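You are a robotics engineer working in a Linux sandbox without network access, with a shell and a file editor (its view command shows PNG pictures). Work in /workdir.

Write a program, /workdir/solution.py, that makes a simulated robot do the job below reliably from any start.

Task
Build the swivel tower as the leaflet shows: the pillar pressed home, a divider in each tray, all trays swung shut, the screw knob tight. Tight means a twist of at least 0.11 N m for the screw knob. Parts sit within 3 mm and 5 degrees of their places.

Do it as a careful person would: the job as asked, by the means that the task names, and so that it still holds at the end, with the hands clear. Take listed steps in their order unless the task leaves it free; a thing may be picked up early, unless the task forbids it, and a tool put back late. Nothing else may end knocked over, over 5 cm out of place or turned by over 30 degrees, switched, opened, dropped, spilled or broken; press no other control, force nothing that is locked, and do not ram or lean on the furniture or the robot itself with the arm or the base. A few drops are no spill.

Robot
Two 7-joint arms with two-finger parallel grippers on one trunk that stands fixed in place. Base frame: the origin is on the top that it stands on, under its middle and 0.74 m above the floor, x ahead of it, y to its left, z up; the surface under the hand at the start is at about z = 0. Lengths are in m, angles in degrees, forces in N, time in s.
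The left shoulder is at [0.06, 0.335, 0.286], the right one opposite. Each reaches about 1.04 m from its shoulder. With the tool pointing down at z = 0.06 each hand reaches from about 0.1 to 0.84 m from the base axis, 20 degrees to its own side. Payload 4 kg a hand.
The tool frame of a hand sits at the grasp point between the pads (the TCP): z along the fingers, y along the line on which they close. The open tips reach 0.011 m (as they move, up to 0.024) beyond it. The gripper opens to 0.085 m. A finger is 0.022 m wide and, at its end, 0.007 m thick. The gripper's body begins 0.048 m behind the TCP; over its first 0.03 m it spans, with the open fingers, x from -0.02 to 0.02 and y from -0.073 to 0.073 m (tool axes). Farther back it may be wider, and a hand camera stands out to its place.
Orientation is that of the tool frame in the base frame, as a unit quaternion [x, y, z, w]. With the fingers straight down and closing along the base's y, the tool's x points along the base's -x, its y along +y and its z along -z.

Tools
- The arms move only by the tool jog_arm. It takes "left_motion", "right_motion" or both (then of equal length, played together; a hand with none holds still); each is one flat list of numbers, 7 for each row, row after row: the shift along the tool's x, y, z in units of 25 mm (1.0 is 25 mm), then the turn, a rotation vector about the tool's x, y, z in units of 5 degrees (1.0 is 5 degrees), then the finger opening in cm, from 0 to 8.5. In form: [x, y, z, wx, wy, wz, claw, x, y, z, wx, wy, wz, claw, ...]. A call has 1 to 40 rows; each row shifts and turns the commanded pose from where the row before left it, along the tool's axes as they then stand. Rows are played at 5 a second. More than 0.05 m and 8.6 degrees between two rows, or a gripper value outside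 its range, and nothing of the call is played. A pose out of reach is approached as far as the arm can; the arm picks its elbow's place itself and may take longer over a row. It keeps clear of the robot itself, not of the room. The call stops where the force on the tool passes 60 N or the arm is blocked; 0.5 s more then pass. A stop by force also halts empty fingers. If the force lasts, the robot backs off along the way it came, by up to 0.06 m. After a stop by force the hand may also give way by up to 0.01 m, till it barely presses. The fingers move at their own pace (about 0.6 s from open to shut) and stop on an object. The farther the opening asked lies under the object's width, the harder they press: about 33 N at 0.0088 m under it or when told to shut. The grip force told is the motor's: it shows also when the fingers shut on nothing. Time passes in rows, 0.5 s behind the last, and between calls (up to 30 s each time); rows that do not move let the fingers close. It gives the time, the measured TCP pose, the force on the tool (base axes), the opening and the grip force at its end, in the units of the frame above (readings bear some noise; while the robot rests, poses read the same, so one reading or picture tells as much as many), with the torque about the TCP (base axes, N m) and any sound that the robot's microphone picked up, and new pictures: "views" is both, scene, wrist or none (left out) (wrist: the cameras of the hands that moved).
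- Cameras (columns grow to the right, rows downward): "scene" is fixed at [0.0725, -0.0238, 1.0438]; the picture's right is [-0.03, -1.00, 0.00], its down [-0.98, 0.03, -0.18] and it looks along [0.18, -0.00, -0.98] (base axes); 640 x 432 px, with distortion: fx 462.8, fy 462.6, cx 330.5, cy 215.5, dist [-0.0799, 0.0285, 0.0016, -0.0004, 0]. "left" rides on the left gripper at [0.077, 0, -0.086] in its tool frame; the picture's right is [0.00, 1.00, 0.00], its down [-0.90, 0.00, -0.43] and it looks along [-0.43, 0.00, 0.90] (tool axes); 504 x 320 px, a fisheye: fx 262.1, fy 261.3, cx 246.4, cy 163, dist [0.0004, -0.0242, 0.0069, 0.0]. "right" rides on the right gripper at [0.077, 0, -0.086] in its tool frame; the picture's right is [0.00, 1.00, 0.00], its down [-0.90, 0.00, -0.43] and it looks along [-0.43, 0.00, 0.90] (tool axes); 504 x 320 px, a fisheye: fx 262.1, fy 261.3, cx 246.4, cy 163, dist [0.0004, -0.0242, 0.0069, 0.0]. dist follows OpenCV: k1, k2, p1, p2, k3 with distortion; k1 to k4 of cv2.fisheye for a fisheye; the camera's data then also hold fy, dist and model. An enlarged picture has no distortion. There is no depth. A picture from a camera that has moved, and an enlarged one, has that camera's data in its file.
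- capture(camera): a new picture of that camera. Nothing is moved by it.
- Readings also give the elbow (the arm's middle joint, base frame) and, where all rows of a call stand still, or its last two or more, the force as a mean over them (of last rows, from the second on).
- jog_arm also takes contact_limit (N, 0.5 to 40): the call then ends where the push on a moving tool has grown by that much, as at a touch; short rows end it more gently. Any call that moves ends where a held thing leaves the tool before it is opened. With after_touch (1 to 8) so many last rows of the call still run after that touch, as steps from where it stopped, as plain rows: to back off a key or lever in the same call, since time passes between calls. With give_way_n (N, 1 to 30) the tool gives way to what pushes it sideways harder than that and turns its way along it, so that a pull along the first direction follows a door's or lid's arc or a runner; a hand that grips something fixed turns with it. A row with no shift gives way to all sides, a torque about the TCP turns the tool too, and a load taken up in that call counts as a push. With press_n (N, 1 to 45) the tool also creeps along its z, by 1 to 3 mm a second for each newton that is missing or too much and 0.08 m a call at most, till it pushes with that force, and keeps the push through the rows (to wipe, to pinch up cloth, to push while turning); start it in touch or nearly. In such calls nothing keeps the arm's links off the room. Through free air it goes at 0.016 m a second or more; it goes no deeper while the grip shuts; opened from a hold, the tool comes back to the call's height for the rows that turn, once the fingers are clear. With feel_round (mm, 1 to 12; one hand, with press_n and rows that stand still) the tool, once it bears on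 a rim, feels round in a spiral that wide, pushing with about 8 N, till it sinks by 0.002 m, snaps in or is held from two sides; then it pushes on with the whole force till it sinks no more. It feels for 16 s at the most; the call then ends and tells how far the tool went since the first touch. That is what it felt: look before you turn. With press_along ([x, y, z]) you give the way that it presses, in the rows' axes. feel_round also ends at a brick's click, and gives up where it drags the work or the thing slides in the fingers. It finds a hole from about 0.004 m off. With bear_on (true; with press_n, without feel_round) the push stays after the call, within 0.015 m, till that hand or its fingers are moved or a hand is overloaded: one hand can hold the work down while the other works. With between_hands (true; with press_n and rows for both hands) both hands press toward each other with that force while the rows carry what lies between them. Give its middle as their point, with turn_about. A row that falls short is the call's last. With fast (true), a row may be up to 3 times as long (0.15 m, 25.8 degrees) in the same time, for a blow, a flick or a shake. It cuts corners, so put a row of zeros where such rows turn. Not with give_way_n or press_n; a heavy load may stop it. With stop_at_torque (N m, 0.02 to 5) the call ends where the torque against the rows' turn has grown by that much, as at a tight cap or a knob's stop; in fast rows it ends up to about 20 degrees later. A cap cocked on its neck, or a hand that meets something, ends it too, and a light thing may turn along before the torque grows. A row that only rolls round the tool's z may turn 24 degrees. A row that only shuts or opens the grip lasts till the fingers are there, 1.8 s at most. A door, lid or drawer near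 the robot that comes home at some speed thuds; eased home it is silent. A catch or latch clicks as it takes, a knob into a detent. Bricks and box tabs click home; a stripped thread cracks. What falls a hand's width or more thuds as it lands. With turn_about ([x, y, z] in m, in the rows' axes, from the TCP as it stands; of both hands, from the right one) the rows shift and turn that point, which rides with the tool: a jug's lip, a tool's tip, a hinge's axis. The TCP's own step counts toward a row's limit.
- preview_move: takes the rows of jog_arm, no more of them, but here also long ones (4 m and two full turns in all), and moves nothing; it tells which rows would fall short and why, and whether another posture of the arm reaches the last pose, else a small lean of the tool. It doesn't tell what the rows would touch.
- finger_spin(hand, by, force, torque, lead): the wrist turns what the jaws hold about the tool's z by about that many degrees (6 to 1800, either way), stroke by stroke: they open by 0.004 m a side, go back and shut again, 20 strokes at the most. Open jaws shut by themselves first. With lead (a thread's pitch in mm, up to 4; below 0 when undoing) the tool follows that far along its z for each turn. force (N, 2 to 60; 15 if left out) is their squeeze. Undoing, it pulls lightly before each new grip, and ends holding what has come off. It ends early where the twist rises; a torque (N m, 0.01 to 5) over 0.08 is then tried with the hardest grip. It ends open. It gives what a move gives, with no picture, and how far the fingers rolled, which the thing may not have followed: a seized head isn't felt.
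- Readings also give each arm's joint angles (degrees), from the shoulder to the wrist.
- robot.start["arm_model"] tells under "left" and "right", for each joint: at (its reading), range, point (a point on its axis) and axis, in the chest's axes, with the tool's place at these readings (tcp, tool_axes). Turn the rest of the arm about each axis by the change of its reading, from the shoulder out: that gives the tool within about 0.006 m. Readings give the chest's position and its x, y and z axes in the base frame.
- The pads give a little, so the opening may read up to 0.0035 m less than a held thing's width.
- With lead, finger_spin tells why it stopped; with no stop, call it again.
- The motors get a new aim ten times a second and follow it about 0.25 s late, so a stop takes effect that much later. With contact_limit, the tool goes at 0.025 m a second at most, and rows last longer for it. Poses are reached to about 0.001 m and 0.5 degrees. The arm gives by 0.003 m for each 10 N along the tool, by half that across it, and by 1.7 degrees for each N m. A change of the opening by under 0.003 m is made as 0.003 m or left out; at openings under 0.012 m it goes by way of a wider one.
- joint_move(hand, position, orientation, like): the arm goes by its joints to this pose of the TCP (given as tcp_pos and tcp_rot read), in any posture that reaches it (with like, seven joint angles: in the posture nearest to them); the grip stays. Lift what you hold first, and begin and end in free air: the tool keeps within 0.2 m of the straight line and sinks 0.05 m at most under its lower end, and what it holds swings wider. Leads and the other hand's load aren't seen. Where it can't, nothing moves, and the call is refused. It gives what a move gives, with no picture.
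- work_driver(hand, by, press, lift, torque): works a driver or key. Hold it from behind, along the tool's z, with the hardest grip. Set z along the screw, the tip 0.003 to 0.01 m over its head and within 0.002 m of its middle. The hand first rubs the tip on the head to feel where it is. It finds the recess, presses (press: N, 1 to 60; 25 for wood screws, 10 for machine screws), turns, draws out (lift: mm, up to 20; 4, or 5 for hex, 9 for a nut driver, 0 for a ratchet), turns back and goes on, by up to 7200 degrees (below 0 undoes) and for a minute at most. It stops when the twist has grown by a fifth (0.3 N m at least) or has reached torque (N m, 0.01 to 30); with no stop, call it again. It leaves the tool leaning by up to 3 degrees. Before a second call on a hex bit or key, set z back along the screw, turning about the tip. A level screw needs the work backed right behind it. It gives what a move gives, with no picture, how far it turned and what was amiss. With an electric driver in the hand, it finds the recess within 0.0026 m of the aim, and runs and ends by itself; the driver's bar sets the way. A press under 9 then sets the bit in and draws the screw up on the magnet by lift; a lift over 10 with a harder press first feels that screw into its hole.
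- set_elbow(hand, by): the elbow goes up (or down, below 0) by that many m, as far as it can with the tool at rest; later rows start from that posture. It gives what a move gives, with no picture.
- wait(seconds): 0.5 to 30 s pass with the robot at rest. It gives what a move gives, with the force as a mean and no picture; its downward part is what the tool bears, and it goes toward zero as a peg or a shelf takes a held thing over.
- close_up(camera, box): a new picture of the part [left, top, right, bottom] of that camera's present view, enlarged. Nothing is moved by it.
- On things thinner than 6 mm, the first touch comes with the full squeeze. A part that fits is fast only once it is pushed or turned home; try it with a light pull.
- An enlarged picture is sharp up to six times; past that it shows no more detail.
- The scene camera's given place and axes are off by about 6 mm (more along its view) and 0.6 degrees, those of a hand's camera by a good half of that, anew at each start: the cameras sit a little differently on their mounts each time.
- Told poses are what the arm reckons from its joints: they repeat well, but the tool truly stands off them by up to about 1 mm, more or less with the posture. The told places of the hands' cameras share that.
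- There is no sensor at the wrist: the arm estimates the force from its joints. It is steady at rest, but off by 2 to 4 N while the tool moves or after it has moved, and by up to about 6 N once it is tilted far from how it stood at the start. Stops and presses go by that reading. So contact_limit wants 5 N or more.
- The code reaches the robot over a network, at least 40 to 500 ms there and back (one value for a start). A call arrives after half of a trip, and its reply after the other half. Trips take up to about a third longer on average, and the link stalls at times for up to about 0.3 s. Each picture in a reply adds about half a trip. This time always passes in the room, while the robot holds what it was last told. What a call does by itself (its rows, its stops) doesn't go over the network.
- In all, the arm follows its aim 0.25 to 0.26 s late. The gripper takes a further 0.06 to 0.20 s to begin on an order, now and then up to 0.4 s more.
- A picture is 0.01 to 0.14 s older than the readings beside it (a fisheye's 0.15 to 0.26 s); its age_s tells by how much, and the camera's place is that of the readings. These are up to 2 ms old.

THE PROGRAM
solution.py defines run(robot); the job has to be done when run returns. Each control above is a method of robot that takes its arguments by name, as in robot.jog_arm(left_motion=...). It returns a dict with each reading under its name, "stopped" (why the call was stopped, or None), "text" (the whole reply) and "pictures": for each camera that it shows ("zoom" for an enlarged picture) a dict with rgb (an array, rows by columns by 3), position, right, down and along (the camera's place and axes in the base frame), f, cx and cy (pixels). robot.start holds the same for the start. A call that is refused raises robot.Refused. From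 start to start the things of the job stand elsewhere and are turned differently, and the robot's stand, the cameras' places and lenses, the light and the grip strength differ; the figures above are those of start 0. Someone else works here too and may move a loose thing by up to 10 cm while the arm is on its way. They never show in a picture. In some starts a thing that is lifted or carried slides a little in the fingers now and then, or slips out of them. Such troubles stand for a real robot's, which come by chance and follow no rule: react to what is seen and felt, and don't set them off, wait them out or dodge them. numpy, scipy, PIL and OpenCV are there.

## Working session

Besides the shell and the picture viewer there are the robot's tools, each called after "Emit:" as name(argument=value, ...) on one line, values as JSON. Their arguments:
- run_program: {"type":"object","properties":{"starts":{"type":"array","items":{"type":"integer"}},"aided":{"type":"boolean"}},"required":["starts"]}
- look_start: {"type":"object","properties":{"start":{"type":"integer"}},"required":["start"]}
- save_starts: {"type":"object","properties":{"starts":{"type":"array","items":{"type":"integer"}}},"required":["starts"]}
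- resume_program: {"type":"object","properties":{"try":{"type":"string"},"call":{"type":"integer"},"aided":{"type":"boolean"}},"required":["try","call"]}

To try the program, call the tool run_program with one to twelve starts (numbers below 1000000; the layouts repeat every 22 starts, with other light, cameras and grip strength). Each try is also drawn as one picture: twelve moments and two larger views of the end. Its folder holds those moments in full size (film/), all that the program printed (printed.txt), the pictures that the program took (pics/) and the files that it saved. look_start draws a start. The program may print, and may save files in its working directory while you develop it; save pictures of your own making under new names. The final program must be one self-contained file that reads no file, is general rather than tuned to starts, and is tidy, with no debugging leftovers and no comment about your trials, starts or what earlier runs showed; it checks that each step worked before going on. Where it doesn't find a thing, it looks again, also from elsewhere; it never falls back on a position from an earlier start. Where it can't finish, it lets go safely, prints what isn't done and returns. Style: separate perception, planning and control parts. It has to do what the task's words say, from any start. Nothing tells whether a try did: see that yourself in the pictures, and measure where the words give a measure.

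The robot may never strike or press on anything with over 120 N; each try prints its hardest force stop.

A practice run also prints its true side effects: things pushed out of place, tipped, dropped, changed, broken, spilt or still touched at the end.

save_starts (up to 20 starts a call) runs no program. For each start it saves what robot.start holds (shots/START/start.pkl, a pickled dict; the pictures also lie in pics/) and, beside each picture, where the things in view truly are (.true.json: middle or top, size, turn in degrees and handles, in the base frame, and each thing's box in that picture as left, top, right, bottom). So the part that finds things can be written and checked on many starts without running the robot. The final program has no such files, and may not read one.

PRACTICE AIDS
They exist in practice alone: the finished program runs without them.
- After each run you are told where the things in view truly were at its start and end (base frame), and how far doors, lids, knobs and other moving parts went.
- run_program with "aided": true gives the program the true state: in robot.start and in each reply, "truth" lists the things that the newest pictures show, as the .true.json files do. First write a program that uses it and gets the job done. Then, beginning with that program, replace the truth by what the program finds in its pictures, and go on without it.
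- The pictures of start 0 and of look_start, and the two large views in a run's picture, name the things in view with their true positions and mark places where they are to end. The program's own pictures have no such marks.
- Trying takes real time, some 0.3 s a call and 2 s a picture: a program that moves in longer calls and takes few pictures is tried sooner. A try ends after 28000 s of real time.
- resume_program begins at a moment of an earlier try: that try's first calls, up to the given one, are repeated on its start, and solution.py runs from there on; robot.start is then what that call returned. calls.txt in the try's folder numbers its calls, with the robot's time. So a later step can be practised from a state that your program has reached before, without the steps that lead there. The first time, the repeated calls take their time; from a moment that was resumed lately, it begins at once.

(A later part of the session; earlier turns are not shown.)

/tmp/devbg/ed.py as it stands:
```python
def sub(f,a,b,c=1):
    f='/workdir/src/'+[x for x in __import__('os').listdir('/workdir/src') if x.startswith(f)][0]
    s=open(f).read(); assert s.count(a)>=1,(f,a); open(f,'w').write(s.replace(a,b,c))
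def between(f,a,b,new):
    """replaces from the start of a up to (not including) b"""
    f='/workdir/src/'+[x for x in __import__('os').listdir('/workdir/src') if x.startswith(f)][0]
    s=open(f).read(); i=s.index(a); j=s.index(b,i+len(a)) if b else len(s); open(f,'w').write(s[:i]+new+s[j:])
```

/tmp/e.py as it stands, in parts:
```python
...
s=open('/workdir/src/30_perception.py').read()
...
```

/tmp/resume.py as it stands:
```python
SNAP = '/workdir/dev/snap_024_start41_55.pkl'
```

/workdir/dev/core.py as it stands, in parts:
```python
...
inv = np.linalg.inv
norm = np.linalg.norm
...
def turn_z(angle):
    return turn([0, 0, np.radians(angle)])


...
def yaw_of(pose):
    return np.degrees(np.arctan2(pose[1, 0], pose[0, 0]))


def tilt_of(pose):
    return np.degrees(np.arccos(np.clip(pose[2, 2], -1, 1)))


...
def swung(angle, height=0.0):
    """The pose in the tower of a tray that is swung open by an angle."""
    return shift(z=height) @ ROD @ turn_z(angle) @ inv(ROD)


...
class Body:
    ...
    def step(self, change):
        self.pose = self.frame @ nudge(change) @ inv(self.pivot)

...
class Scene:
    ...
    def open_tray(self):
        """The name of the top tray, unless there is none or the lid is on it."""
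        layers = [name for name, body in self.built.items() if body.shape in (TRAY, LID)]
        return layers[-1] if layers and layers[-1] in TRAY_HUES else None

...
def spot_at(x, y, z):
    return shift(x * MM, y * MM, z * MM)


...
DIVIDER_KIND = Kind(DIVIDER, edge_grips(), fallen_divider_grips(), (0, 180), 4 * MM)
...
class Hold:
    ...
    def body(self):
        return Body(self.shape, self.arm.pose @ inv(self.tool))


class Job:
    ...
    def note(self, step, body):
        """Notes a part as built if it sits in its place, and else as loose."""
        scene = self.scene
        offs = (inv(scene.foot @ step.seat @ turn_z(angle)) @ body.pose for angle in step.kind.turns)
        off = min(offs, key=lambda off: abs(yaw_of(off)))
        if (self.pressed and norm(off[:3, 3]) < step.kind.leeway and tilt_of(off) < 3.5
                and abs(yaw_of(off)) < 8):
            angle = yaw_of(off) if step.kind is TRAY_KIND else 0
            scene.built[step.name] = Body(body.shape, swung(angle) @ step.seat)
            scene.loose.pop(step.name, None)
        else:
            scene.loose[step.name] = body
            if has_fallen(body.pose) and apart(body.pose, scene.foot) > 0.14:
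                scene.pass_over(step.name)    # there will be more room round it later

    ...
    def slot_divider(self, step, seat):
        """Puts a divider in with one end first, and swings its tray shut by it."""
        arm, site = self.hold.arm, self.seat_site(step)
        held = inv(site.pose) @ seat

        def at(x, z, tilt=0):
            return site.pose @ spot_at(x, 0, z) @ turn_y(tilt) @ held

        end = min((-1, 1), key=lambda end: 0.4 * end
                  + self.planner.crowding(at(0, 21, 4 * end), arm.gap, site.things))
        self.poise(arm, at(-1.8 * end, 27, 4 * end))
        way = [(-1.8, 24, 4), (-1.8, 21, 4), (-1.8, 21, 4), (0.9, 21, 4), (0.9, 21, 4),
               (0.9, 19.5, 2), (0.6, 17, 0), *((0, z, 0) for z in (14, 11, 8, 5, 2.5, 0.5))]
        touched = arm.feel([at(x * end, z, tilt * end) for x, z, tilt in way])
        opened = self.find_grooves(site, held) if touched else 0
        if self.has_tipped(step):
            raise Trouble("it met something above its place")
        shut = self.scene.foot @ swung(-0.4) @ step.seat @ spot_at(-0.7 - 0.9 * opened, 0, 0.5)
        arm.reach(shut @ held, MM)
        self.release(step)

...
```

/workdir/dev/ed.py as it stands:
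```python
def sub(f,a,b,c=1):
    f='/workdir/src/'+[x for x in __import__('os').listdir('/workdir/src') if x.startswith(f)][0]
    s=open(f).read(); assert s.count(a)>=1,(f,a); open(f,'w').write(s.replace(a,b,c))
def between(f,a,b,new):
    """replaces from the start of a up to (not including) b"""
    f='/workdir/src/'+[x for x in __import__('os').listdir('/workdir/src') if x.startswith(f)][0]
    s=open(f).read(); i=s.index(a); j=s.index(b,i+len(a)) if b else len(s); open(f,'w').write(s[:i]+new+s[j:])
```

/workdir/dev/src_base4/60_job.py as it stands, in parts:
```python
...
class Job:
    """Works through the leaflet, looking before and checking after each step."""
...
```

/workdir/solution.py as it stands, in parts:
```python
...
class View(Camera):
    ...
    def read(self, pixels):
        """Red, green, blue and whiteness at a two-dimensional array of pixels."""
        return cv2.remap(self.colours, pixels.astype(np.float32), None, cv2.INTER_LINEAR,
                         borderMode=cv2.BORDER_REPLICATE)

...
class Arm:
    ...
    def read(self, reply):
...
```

View /workdir/dev/v.png

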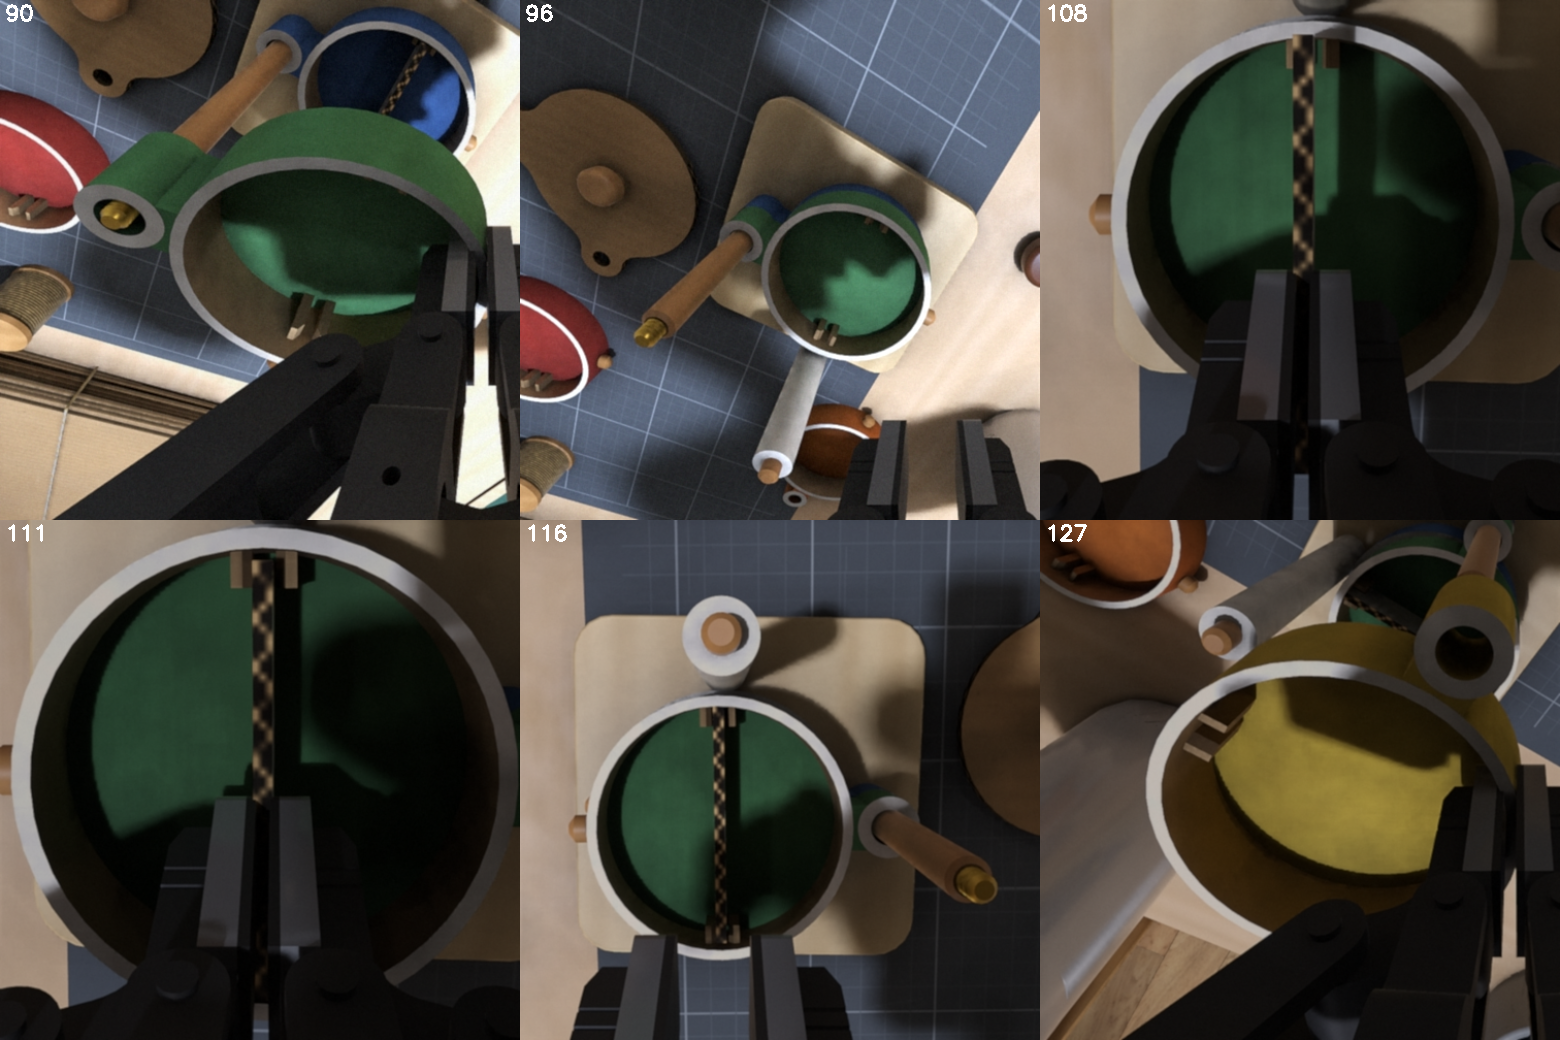

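```bash
cd /workdir/dev; export OMP_NUM_THREADS=1; cat > e1.py <<'E'
from ed import *
sub('60','''        shut = self.scene.foot @ swung(-0.4) @ step.seat @ spot_at(-0.7 - 0.9 * opened, 0, 0.5)
''','''        shut = self.scene.foot @ swung(-0.6) @ step.seat @ spot_at(-1.6 - 0.9 * opened, 0, 0.5)
''')
sub('60','''        """Notes a part as built if it sits in its place, and else as loose."""
        scene = self.scene
        offs = (inv(scene.foot @ step.seat @ turn_z(angle)) @ body.pose for angle in step.kind.turns)
        off = min(offs, key=lambda off: abs(yaw_of(off)))
        if (self.pressed and norm(off[:3, 3]) < step.kind.leeway and tilt_of(off) < 3.5
                and abs(yaw_of(off)) < 8):
''','''        """Notes a part as built if it sits in its place, and else as loose.

        A tray may be left ajar, for it is shut by its divider; a divider needs its tray shut.
        """
        scene, seat = self.scene, self.scene.foot @ step.seat
        off = min((inv(seat @ turn_z(angle)) @ body.pose for angle in step.kind.turns),
                  key=lambda off: abs(yaw_of(off)))
        ajar = step.kind is DIVIDER_KIND and yaw_of(scene.built[scene.open_tray()].pose) > 1.8
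        if (self.pressed and norm(off[:3, 3]) < step.kind.leeway and tilt_of(off) < 3.5
                and abs(yaw_of(off)) < 8 and not ajar):
''')
E
PYTHONPATH=. python3 e1.py; cd ..; ./build.sh dev/rec.py; cat dev/snap.py; cat dev/rec.py; cat build.sh
```

```text
"""snap.py run call: state of the job after that call (by the run's own code) -> dev/snap.pkl; builds solution.py to go on from there."""
from replay import *; import os
run,n=sys.argv[1],int(sys.argv[2])
code=open(f'/workdir/runs/{run}/solution.py').read()
m,job,robot,ev=replay(run,n,quiet=True,hooks=()); assert robot.n>n,('diverged',robot.n)
names={getattr(m,k):k for k in ('TRAY','DIVIDER','PILLAR','LID','KNOB','FOOT','STAND','RACK')}
sc=job.scene; pack=lambda d:{k:(names[b.shape],b.pose) for k,b in d.items()}
last=next(x[2] for x in robot.log[n::-1] if isinstance(x[2],dict) and 'left_tcp_pos' in x[2])
pickle.dump(dict(start=robot.start,last=last,foot=sc.foot,fixed=pack(sc.fixed),loose=pack(sc.loose),built=pack(sc.built),
  arms={s:(a.mount.error,a.mount.weight,a.aim,a.claw) for s,a in job.arms.items()},last_seen=job.last_seen,screwed=getattr(job,'screwed',0.0),
  working=job.working and job.working.side,step=job.step.name,hold=job.hold and (job.hold.arm.side,job.step.name,job.hold.grip.pose,job.hold.tool)),open(f'/workdir/dev/snap_{run}_{n}.pkl','wb'))
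print('built',list(sc.built),'hold',bool(job.hold))
os.system(f'/workdir/dev/resume.sh {run} {n}')


# ---------------------------------------------------------------- dev recorder
import pickle as _pk, os as _os, sys as _sys, time as _time, traceback as _tb
class _Rec:
    def __init__(s, robot, past=None):
        s._r, s.Refused, s._past, s._f, s._n = robot, robot.Refused, list(past or []), open("log.pkl", "wb"), 0
        s.start = s._past.pop(0)[2] if s._past else robot.start
        s._save("start", {}, s.start)
    def _save(s, name, kw, reply):
        if isinstance(reply, dict) and reply.get("pictures"):
            reply = dict(reply, pictures={k: dict(p, rgb=cv2.imencode(".png", p["rgb"], [cv2.IMWRITE_PNG_COMPRESSION, 1])[1]) for k, p in reply["pictures"].items()})
        _pk.dump((name, kw, reply), s._f); s._f.flush()
    def __getattr__(s, name):
        def call(**kw):
            if s._past:
                was, _, reply = s._past.pop(0)
                assert was == name, (was, name, s._n)
            else:
                try: reply = getattr(s._r, name)(**kw)
                except s.Refused as e: reply = str(e)
            s._n += 1; s._save(name, kw, reply)
            if isinstance(reply, dict) and "clock" in reply:
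                s._t0 = s.__dict__.get("_t0", reply["clock"])
                if reply["clock"] - s._t0 > LIMIT: raise RuntimeError("dev time limit")
            if isinstance(reply, str): raise s.Refused(reply)
            return reply
        return call
def _load(path):
    out = []
    with open(path, "rb") as f:
        while True:
            try: name, kw, r = _pk.load(f)
            except EOFError: return out
            if isinstance(r, dict):
                for p in (r.get("pictures") or {}).values(): p["rgb"] = cv2.imdecode(p["rgb"], cv2.IMREAD_COLOR)
            out.append((name, kw, r))
SNAP, LIMIT = None, 2500
def _job(robot):
    if not SNAP: return Job(_Rec(robot))
    S = _pk.load(open(SNAP, "rb")); job = Job(_Rec(robot, [("start", {}, S["start"])])); sc = job.scene
    unpack = lambda d: {k: Body(globals()[s], p) for k, (s, p) in d.items()}
    sc.foot, sc.fixed, sc.loose, sc.built = S["foot"], unpack(S["fixed"]), unpack(S["loose"]), unpack(S["built"])
    for s, a in job.arms.items():
        a.read(S["last"]); a.mount.error, a.mount.weight, a.aim, a.claw = S["arms"][s]
    job.last_seen, job.screwed, job.working, job.pressed = S["last_seen"], S["screwed"], job.arms.get(S["working"]), "pillar" in sc.built
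    if S["hold"]:
        side, name, pose, tool = S["hold"]; kind = next(s.kind for s in job.steps if s.name == name)
        job.hold = Hold(job.arms[side], kind.shape, min(kind.grips + kind.spare, key=lambda g: norm(g.pose - pose)), tool)
    job.planner.set_bench(sc.bench(), None); job.survey = lambda: None
    add = job.add; job.add = lambda step: None if step.name in sc.built else add(step)
    job.resumed = S["step"]
    return job
def _go(job):
    job.run()
def run(robot):
    _go(_job(robot))
#!/bin/bash
# build.sh [dev-file ...]: concatenates src/*.py (+ dev extras) into solution.py
cd /workdir; cat src/*.py "$@" > solution.py; cat src/*.py > dev/core.py
```

```bash
cd /workdir/dev; export OMP_NUM_THREADS=1; cat resume.sh; python3 snap.py 031_start59 114; tail -5 ../solution.py; grep -n 'SNAP' ../solution.py
```

```text
#!/bin/bash
# resume.sh run call  (needs dev/snap.py run call once)
cd /workdir; echo "SNAP = '/workdir/dev/snap_$1_$2.pkl'" > /tmp/resume.py; ./build.sh dev/rec.py /tmp/resume.py ${@:3}
built ['pillar', 'blue tray', 'divider of the blue tray', 'green tray'] hold False
def _go(job):
    job.run()
def run(robot):
    _go(_job(robot))
SNAP = '/workdir/dev/snap_031_start59_114.pkl'
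3027:SNAP, LIMIT = None, 2500
3029:    if not SNAP: return Job(_Rec(robot))
3030:    S = _pk.load(open(SNAP, "rb")); job = Job(_Rec(robot, [("start", {}, S["start"])])); sc = job.scene
3047:SNAP = '/workdir/dev/snap_031_start59_114.pkl'
```

Emit:
resume_program(try="031_start59", call=114)

```text
start 59: the program ran to its end; ended at 714 s after 275 calls; force stops 0; side effects: none; picture: runs/032_start59/film.png
truly, at the start (base frame, m): tower foot middle [0.253, 0.245, 0.076], turned -92.0 degrees; blue round tray middle [0.132, 0.076, 0.012], turned 171.0 degrees; white divider middle [0.48, 0.067, 0.018], turned 0.0 degrees; green round tray middle [0.215, 0.539, 0.012], turned 83.0 degrees; white divider middle [0.48, 0.041, 0.018], turned 0.0 degrees; yellow round tray middle [0.335, 0.062, 0.012], turned -7.0 degrees; white divider middle [0.48, 0.015, 0.018], turned 0.0 degrees; orange round tray middle [0.197, 0.4, 0.012], turned -12.0 degrees; white divider middle [0.48, -0.011, 0.018], turned 0.0 degrees; red round tray middle [0.414, 0.395, 0.012], turned -82.0 degrees; white divider middle [0.48, -0.037, 0.018], turned 0.0 degrees; tower lid middle [0.388, 0.276, 0.012], turned -90.0 degrees; white pillar middle [0.475, 0.17, 0.068], turned -90.0 degrees; screw knob middle [0.147, 0.188, 0.011], turned 57.0 degrees; jute twine reel middle [0.395, 0.515, 0.022], turned -90.0 degrees; sloping panel middle [0.355, -0.137, 0.043], turned -90.0 degrees
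truly, at the end (base frame, m): tower foot middle [0.256, 0.258, 0.076], turned -104.0 degrees; blue round tray middle [0.252, 0.253, 0.027], turned -104.0 degrees; green round tray middle [0.251, 0.251, 0.051], turned -101.0 degrees; yellow round tray middle [0.252, 0.253, 0.075], turned -104.0 degrees; orange round tray middle [0.252, 0.253, 0.099], turned -104.0 degrees; white divider middle [0.246, 0.256, 0.1], turned 76.0 degrees; red round tray middle [0.252, 0.253, 0.123], turned -104.0 degrees; tower lid middle [0.259, 0.26, 0.148], turned -103.0 degrees; white pillar middle [0.257, 0.302, 0.08], turned -74.0 degrees; screw knob middle [0.296, 0.242, 0.154], turned -149.0 degrees; jute twine reel middle [0.395, 0.515, 0.022], turned -90.0 degrees; big cardboard bundle middle [0.465, 0.77, 0.018], turned -90.0 degrees; leaflet middle [0.638, 0.207, 0.133], turned -88.0 degrees; black thread reel middle [0.225, -0.09, 0.017], turned -90.0 degrees; sloping panel middle [0.355, -0.137, 0.043], turned -90.0 degrees
divider of the red tray: the right arm fell short: stopped in row 4 (right hand): the held thing left the tool; the commanded pose is now the measured one
stroke 240 448 F 12 sunk 1.5 tower 0.0 False
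stroke 240 688 F 12 sunk 1.2 tower 0.2 False
stroke 240 927 F 12 sunk 0.9 tower -0.1 False
stroke 240 1167 F 12 sunk 0.6 tower -0.1 False
stroke 240 1407 F 12 sunk 1.1 tower -0.0 False
stroke 240 1648 F 12 sunk 1.1 tower 0.1 False
stroke 240 1888 F 12 sunk 1.0 tower -0.1 False
stroke 222 2111 F 12 sunk 1.2 tower -0.6 False
stroke 14 2124 F 12 sunk 0.1 tower 0.5 False
stroke 14 2138 F 12 sunk 0.1 tower -0.2 False
stroke 14 2152 F 12 sunk 0.1 tower -0.1 False
stroke 14 2166 F 12 sunk -0.1 tower 0.3 False
stroke 14 2180 F 12 sunk 0.1 tower -10.5 False
The tower is built.
```

```bash
cd /workdir/dev; export OMP_NUM_THREADS=1; sed -i 's/\.pose) > 1\.8$/.pose) > 1.4/' ../src/60_job.py; grep -n 'ajar' ../src/60_job.py; cat > /tmp/x.py <<'E'
LIMIT = 110
_note = Job.note
def _n(s, step, b):
    _note(s, step, b); t = s.scene.open_tray()
    print("note", step.name, step.name in s.scene.built, t and round(yaw_of(s.scene.built[t].pose), 1), (inv(s.scene.foot) @ b.pose)[:3, 3].round(4))
Job.note = _n
E
./resume.sh 031_start59 114 /tmp/x.py
```

```text
171:        A tray may be left ajar, for it is shut by its divider; a divider needs its tray shut.
176:        ajar = step.kind is DIVIDER_KIND and yaw_of(scene.built[scene.open_tray()].pose) > 1.4
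178:                and abs(yaw_of(off)) < 8 and not ajar):
```

Emit:
resume_program(try="031_start59", call=114)

```text
start 59: the program crashed; ended at 323 s after 76 calls; force stops 0; side effects: none; picture: runs/033_start59/film.png
truly, at the start (base frame, m): tower foot middle [0.253, 0.245, 0.076], turned -92.0 degrees; blue round tray middle [0.132, 0.076, 0.012], turned 171.0 degrees; white divider middle [0.48, 0.067, 0.018], turned 0.0 degrees; green round tray middle [0.215, 0.539, 0.012], turned 83.0 degrees; white divider middle [0.48, 0.041, 0.018], turned 0.0 degrees; yellow round tray middle [0.335, 0.062, 0.012], turned -7.0 degrees; white divider middle [0.48, 0.015, 0.018], turned 0.0 degrees; orange round tray middle [0.197, 0.4, 0.012], turned -12.0 degrees; white divider middle [0.48, -0.011, 0.018], turned 0.0 degrees; red round tray middle [0.414, 0.395, 0.012], turned -82.0 degrees; white divider middle [0.48, -0.037, 0.018], turned 0.0 degrees; tower lid middle [0.388, 0.276, 0.012], turned -90.0 degrees; white pillar middle [0.475, 0.17, 0.068], turned -90.0 degrees; screw knob middle [0.147, 0.188, 0.011], turned 57.0 degrees; jute twine reel middle [0.395, 0.515, 0.022], turned -90.0 degrees; sloping panel middle [0.355, -0.137, 0.043], turned -90.0 degrees
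truly, at the end (base frame, m): tower foot middle [0.254, 0.246, 0.076], turned -91.0 degrees; blue round tray middle [0.252, 0.24, 0.027], turned -92.0 degrees; green round tray middle [0.252, 0.239, 0.051], turned -91.0 degrees; white divider middle [0.245, 0.24, 0.052], turned 89.0 degrees; yellow round tray middle [0.251, 0.24, 0.075], turned -92.0 degrees; white divider middle [0.245, 0.241, 0.076], turned 88.0 degrees; orange round tray middle [0.197, 0.4, 0.012], turned -12.0 degrees; white divider middle [0.48, -0.011, 0.018], turned 0.0 degrees; red round tray middle [0.414, 0.395, 0.012], turned -82.0 degrees; white divider middle [0.48, -0.037, 0.018], turned 0.0 degrees; tower lid middle [0.388, 0.276, 0.012], turned -90.0 degrees; white pillar middle [0.246, 0.289, 0.08], turned -61.0 degrees; screw knob middle [0.147, 0.188, 0.011], turned 57.0 degrees; blue matchbox middle [-0.15, 0.65, 0.009], turned 97.0 degrees; black thread reel middle [0.225, -0.09, 0.017], turned -90.0 degrees; jute twine reel middle [0.395, 0.515, 0.022], turned -90.0 degrees
note divider of the green tray False 1.9 [ 0.0003 -0.001   0.0415]
note divider of the green tray False 1.8 [ 0.0001 -0.0011  0.0418]
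note divider of the green tray False 1.8 [ 0.0002 -0.0008  0.0418]
divider of the green tray: it met something above its place
note divider of the green tray True 0.5 [-0.0003 -0.      0.0415]
note yellow tray True -0.5 [-0.0005 -0.0012  0.0634]
Stopped: RuntimeError('dev time limit'). Not done: divider of the yellow tray, orange tray, divider of the orange tray, red tray, divider of the red tray, lid, knob, tightening.
Traceback (most recent call last):
  File "solution.py", line 3046, in run
    _go(_job(robot))
    ~~~^^^^^^^^^^^^^
  File "solution.py", line 3044, in _go
    job.run()
    ~~~~~~~^^
  File "solution.py", line 2342, in run
    self.withdraw()
    ~~~~~~~~~~~~~^^
  File "solution.py", line 2983, in withdraw
    arm.move(raised(arm.aim, 0.26))
    ~~~~~~~~^^^^^^^^^^^^^^^^^^^^^^^
  File "solution.py", line 2219, in move
    self.follow(glide(self.aim, pose, step))
    ~~~~~~~~~~~^^^^^^^^^^^^^^^^^^^^^^^^^^^^^
  File "solution.py", line 2191, in follow
    short = self.play([*poses, poses[-1]])[1]
            ~~~~~~~~~^^^^^^^^^^^^^^^^^^^^^
  File "solution.py", line 2176, in play
    reply = self.robot.jog_arm(**{f"{self.side}_motion": self.rows(part)}, **options)
  File "solution.py", line 3014, in call
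    if reply["clock"] - s._t0 > LIMIT: raise RuntimeError("dev time limit")
                                       ^^^^^^^^^^^^^^^^^^^^^^^^^^^^^^^^^^^^
RuntimeError: dev time limit
```

```bash
cd /workdir; sed -i '/print(f"stroke/d' src/60_job.py; cat >> dev/rec.py <<'E'
_stroke = Job.stroke
def _st(s, arm, last):
    noted = s.scene.foot; r = _stroke(s, arm, last)
    if r or s.screwed > 2100: print(f"[{s.screwed:.0f} {r} {yaw_of(inv(noted) @ s.scene.foot):.0f}]", end=" ")
    return r
Job.stroke = _st
E
./build.sh dev/rec.py; python3 -c "import ast;ast.parse(open('solution.py').read())"
```

```text
(no output)
```

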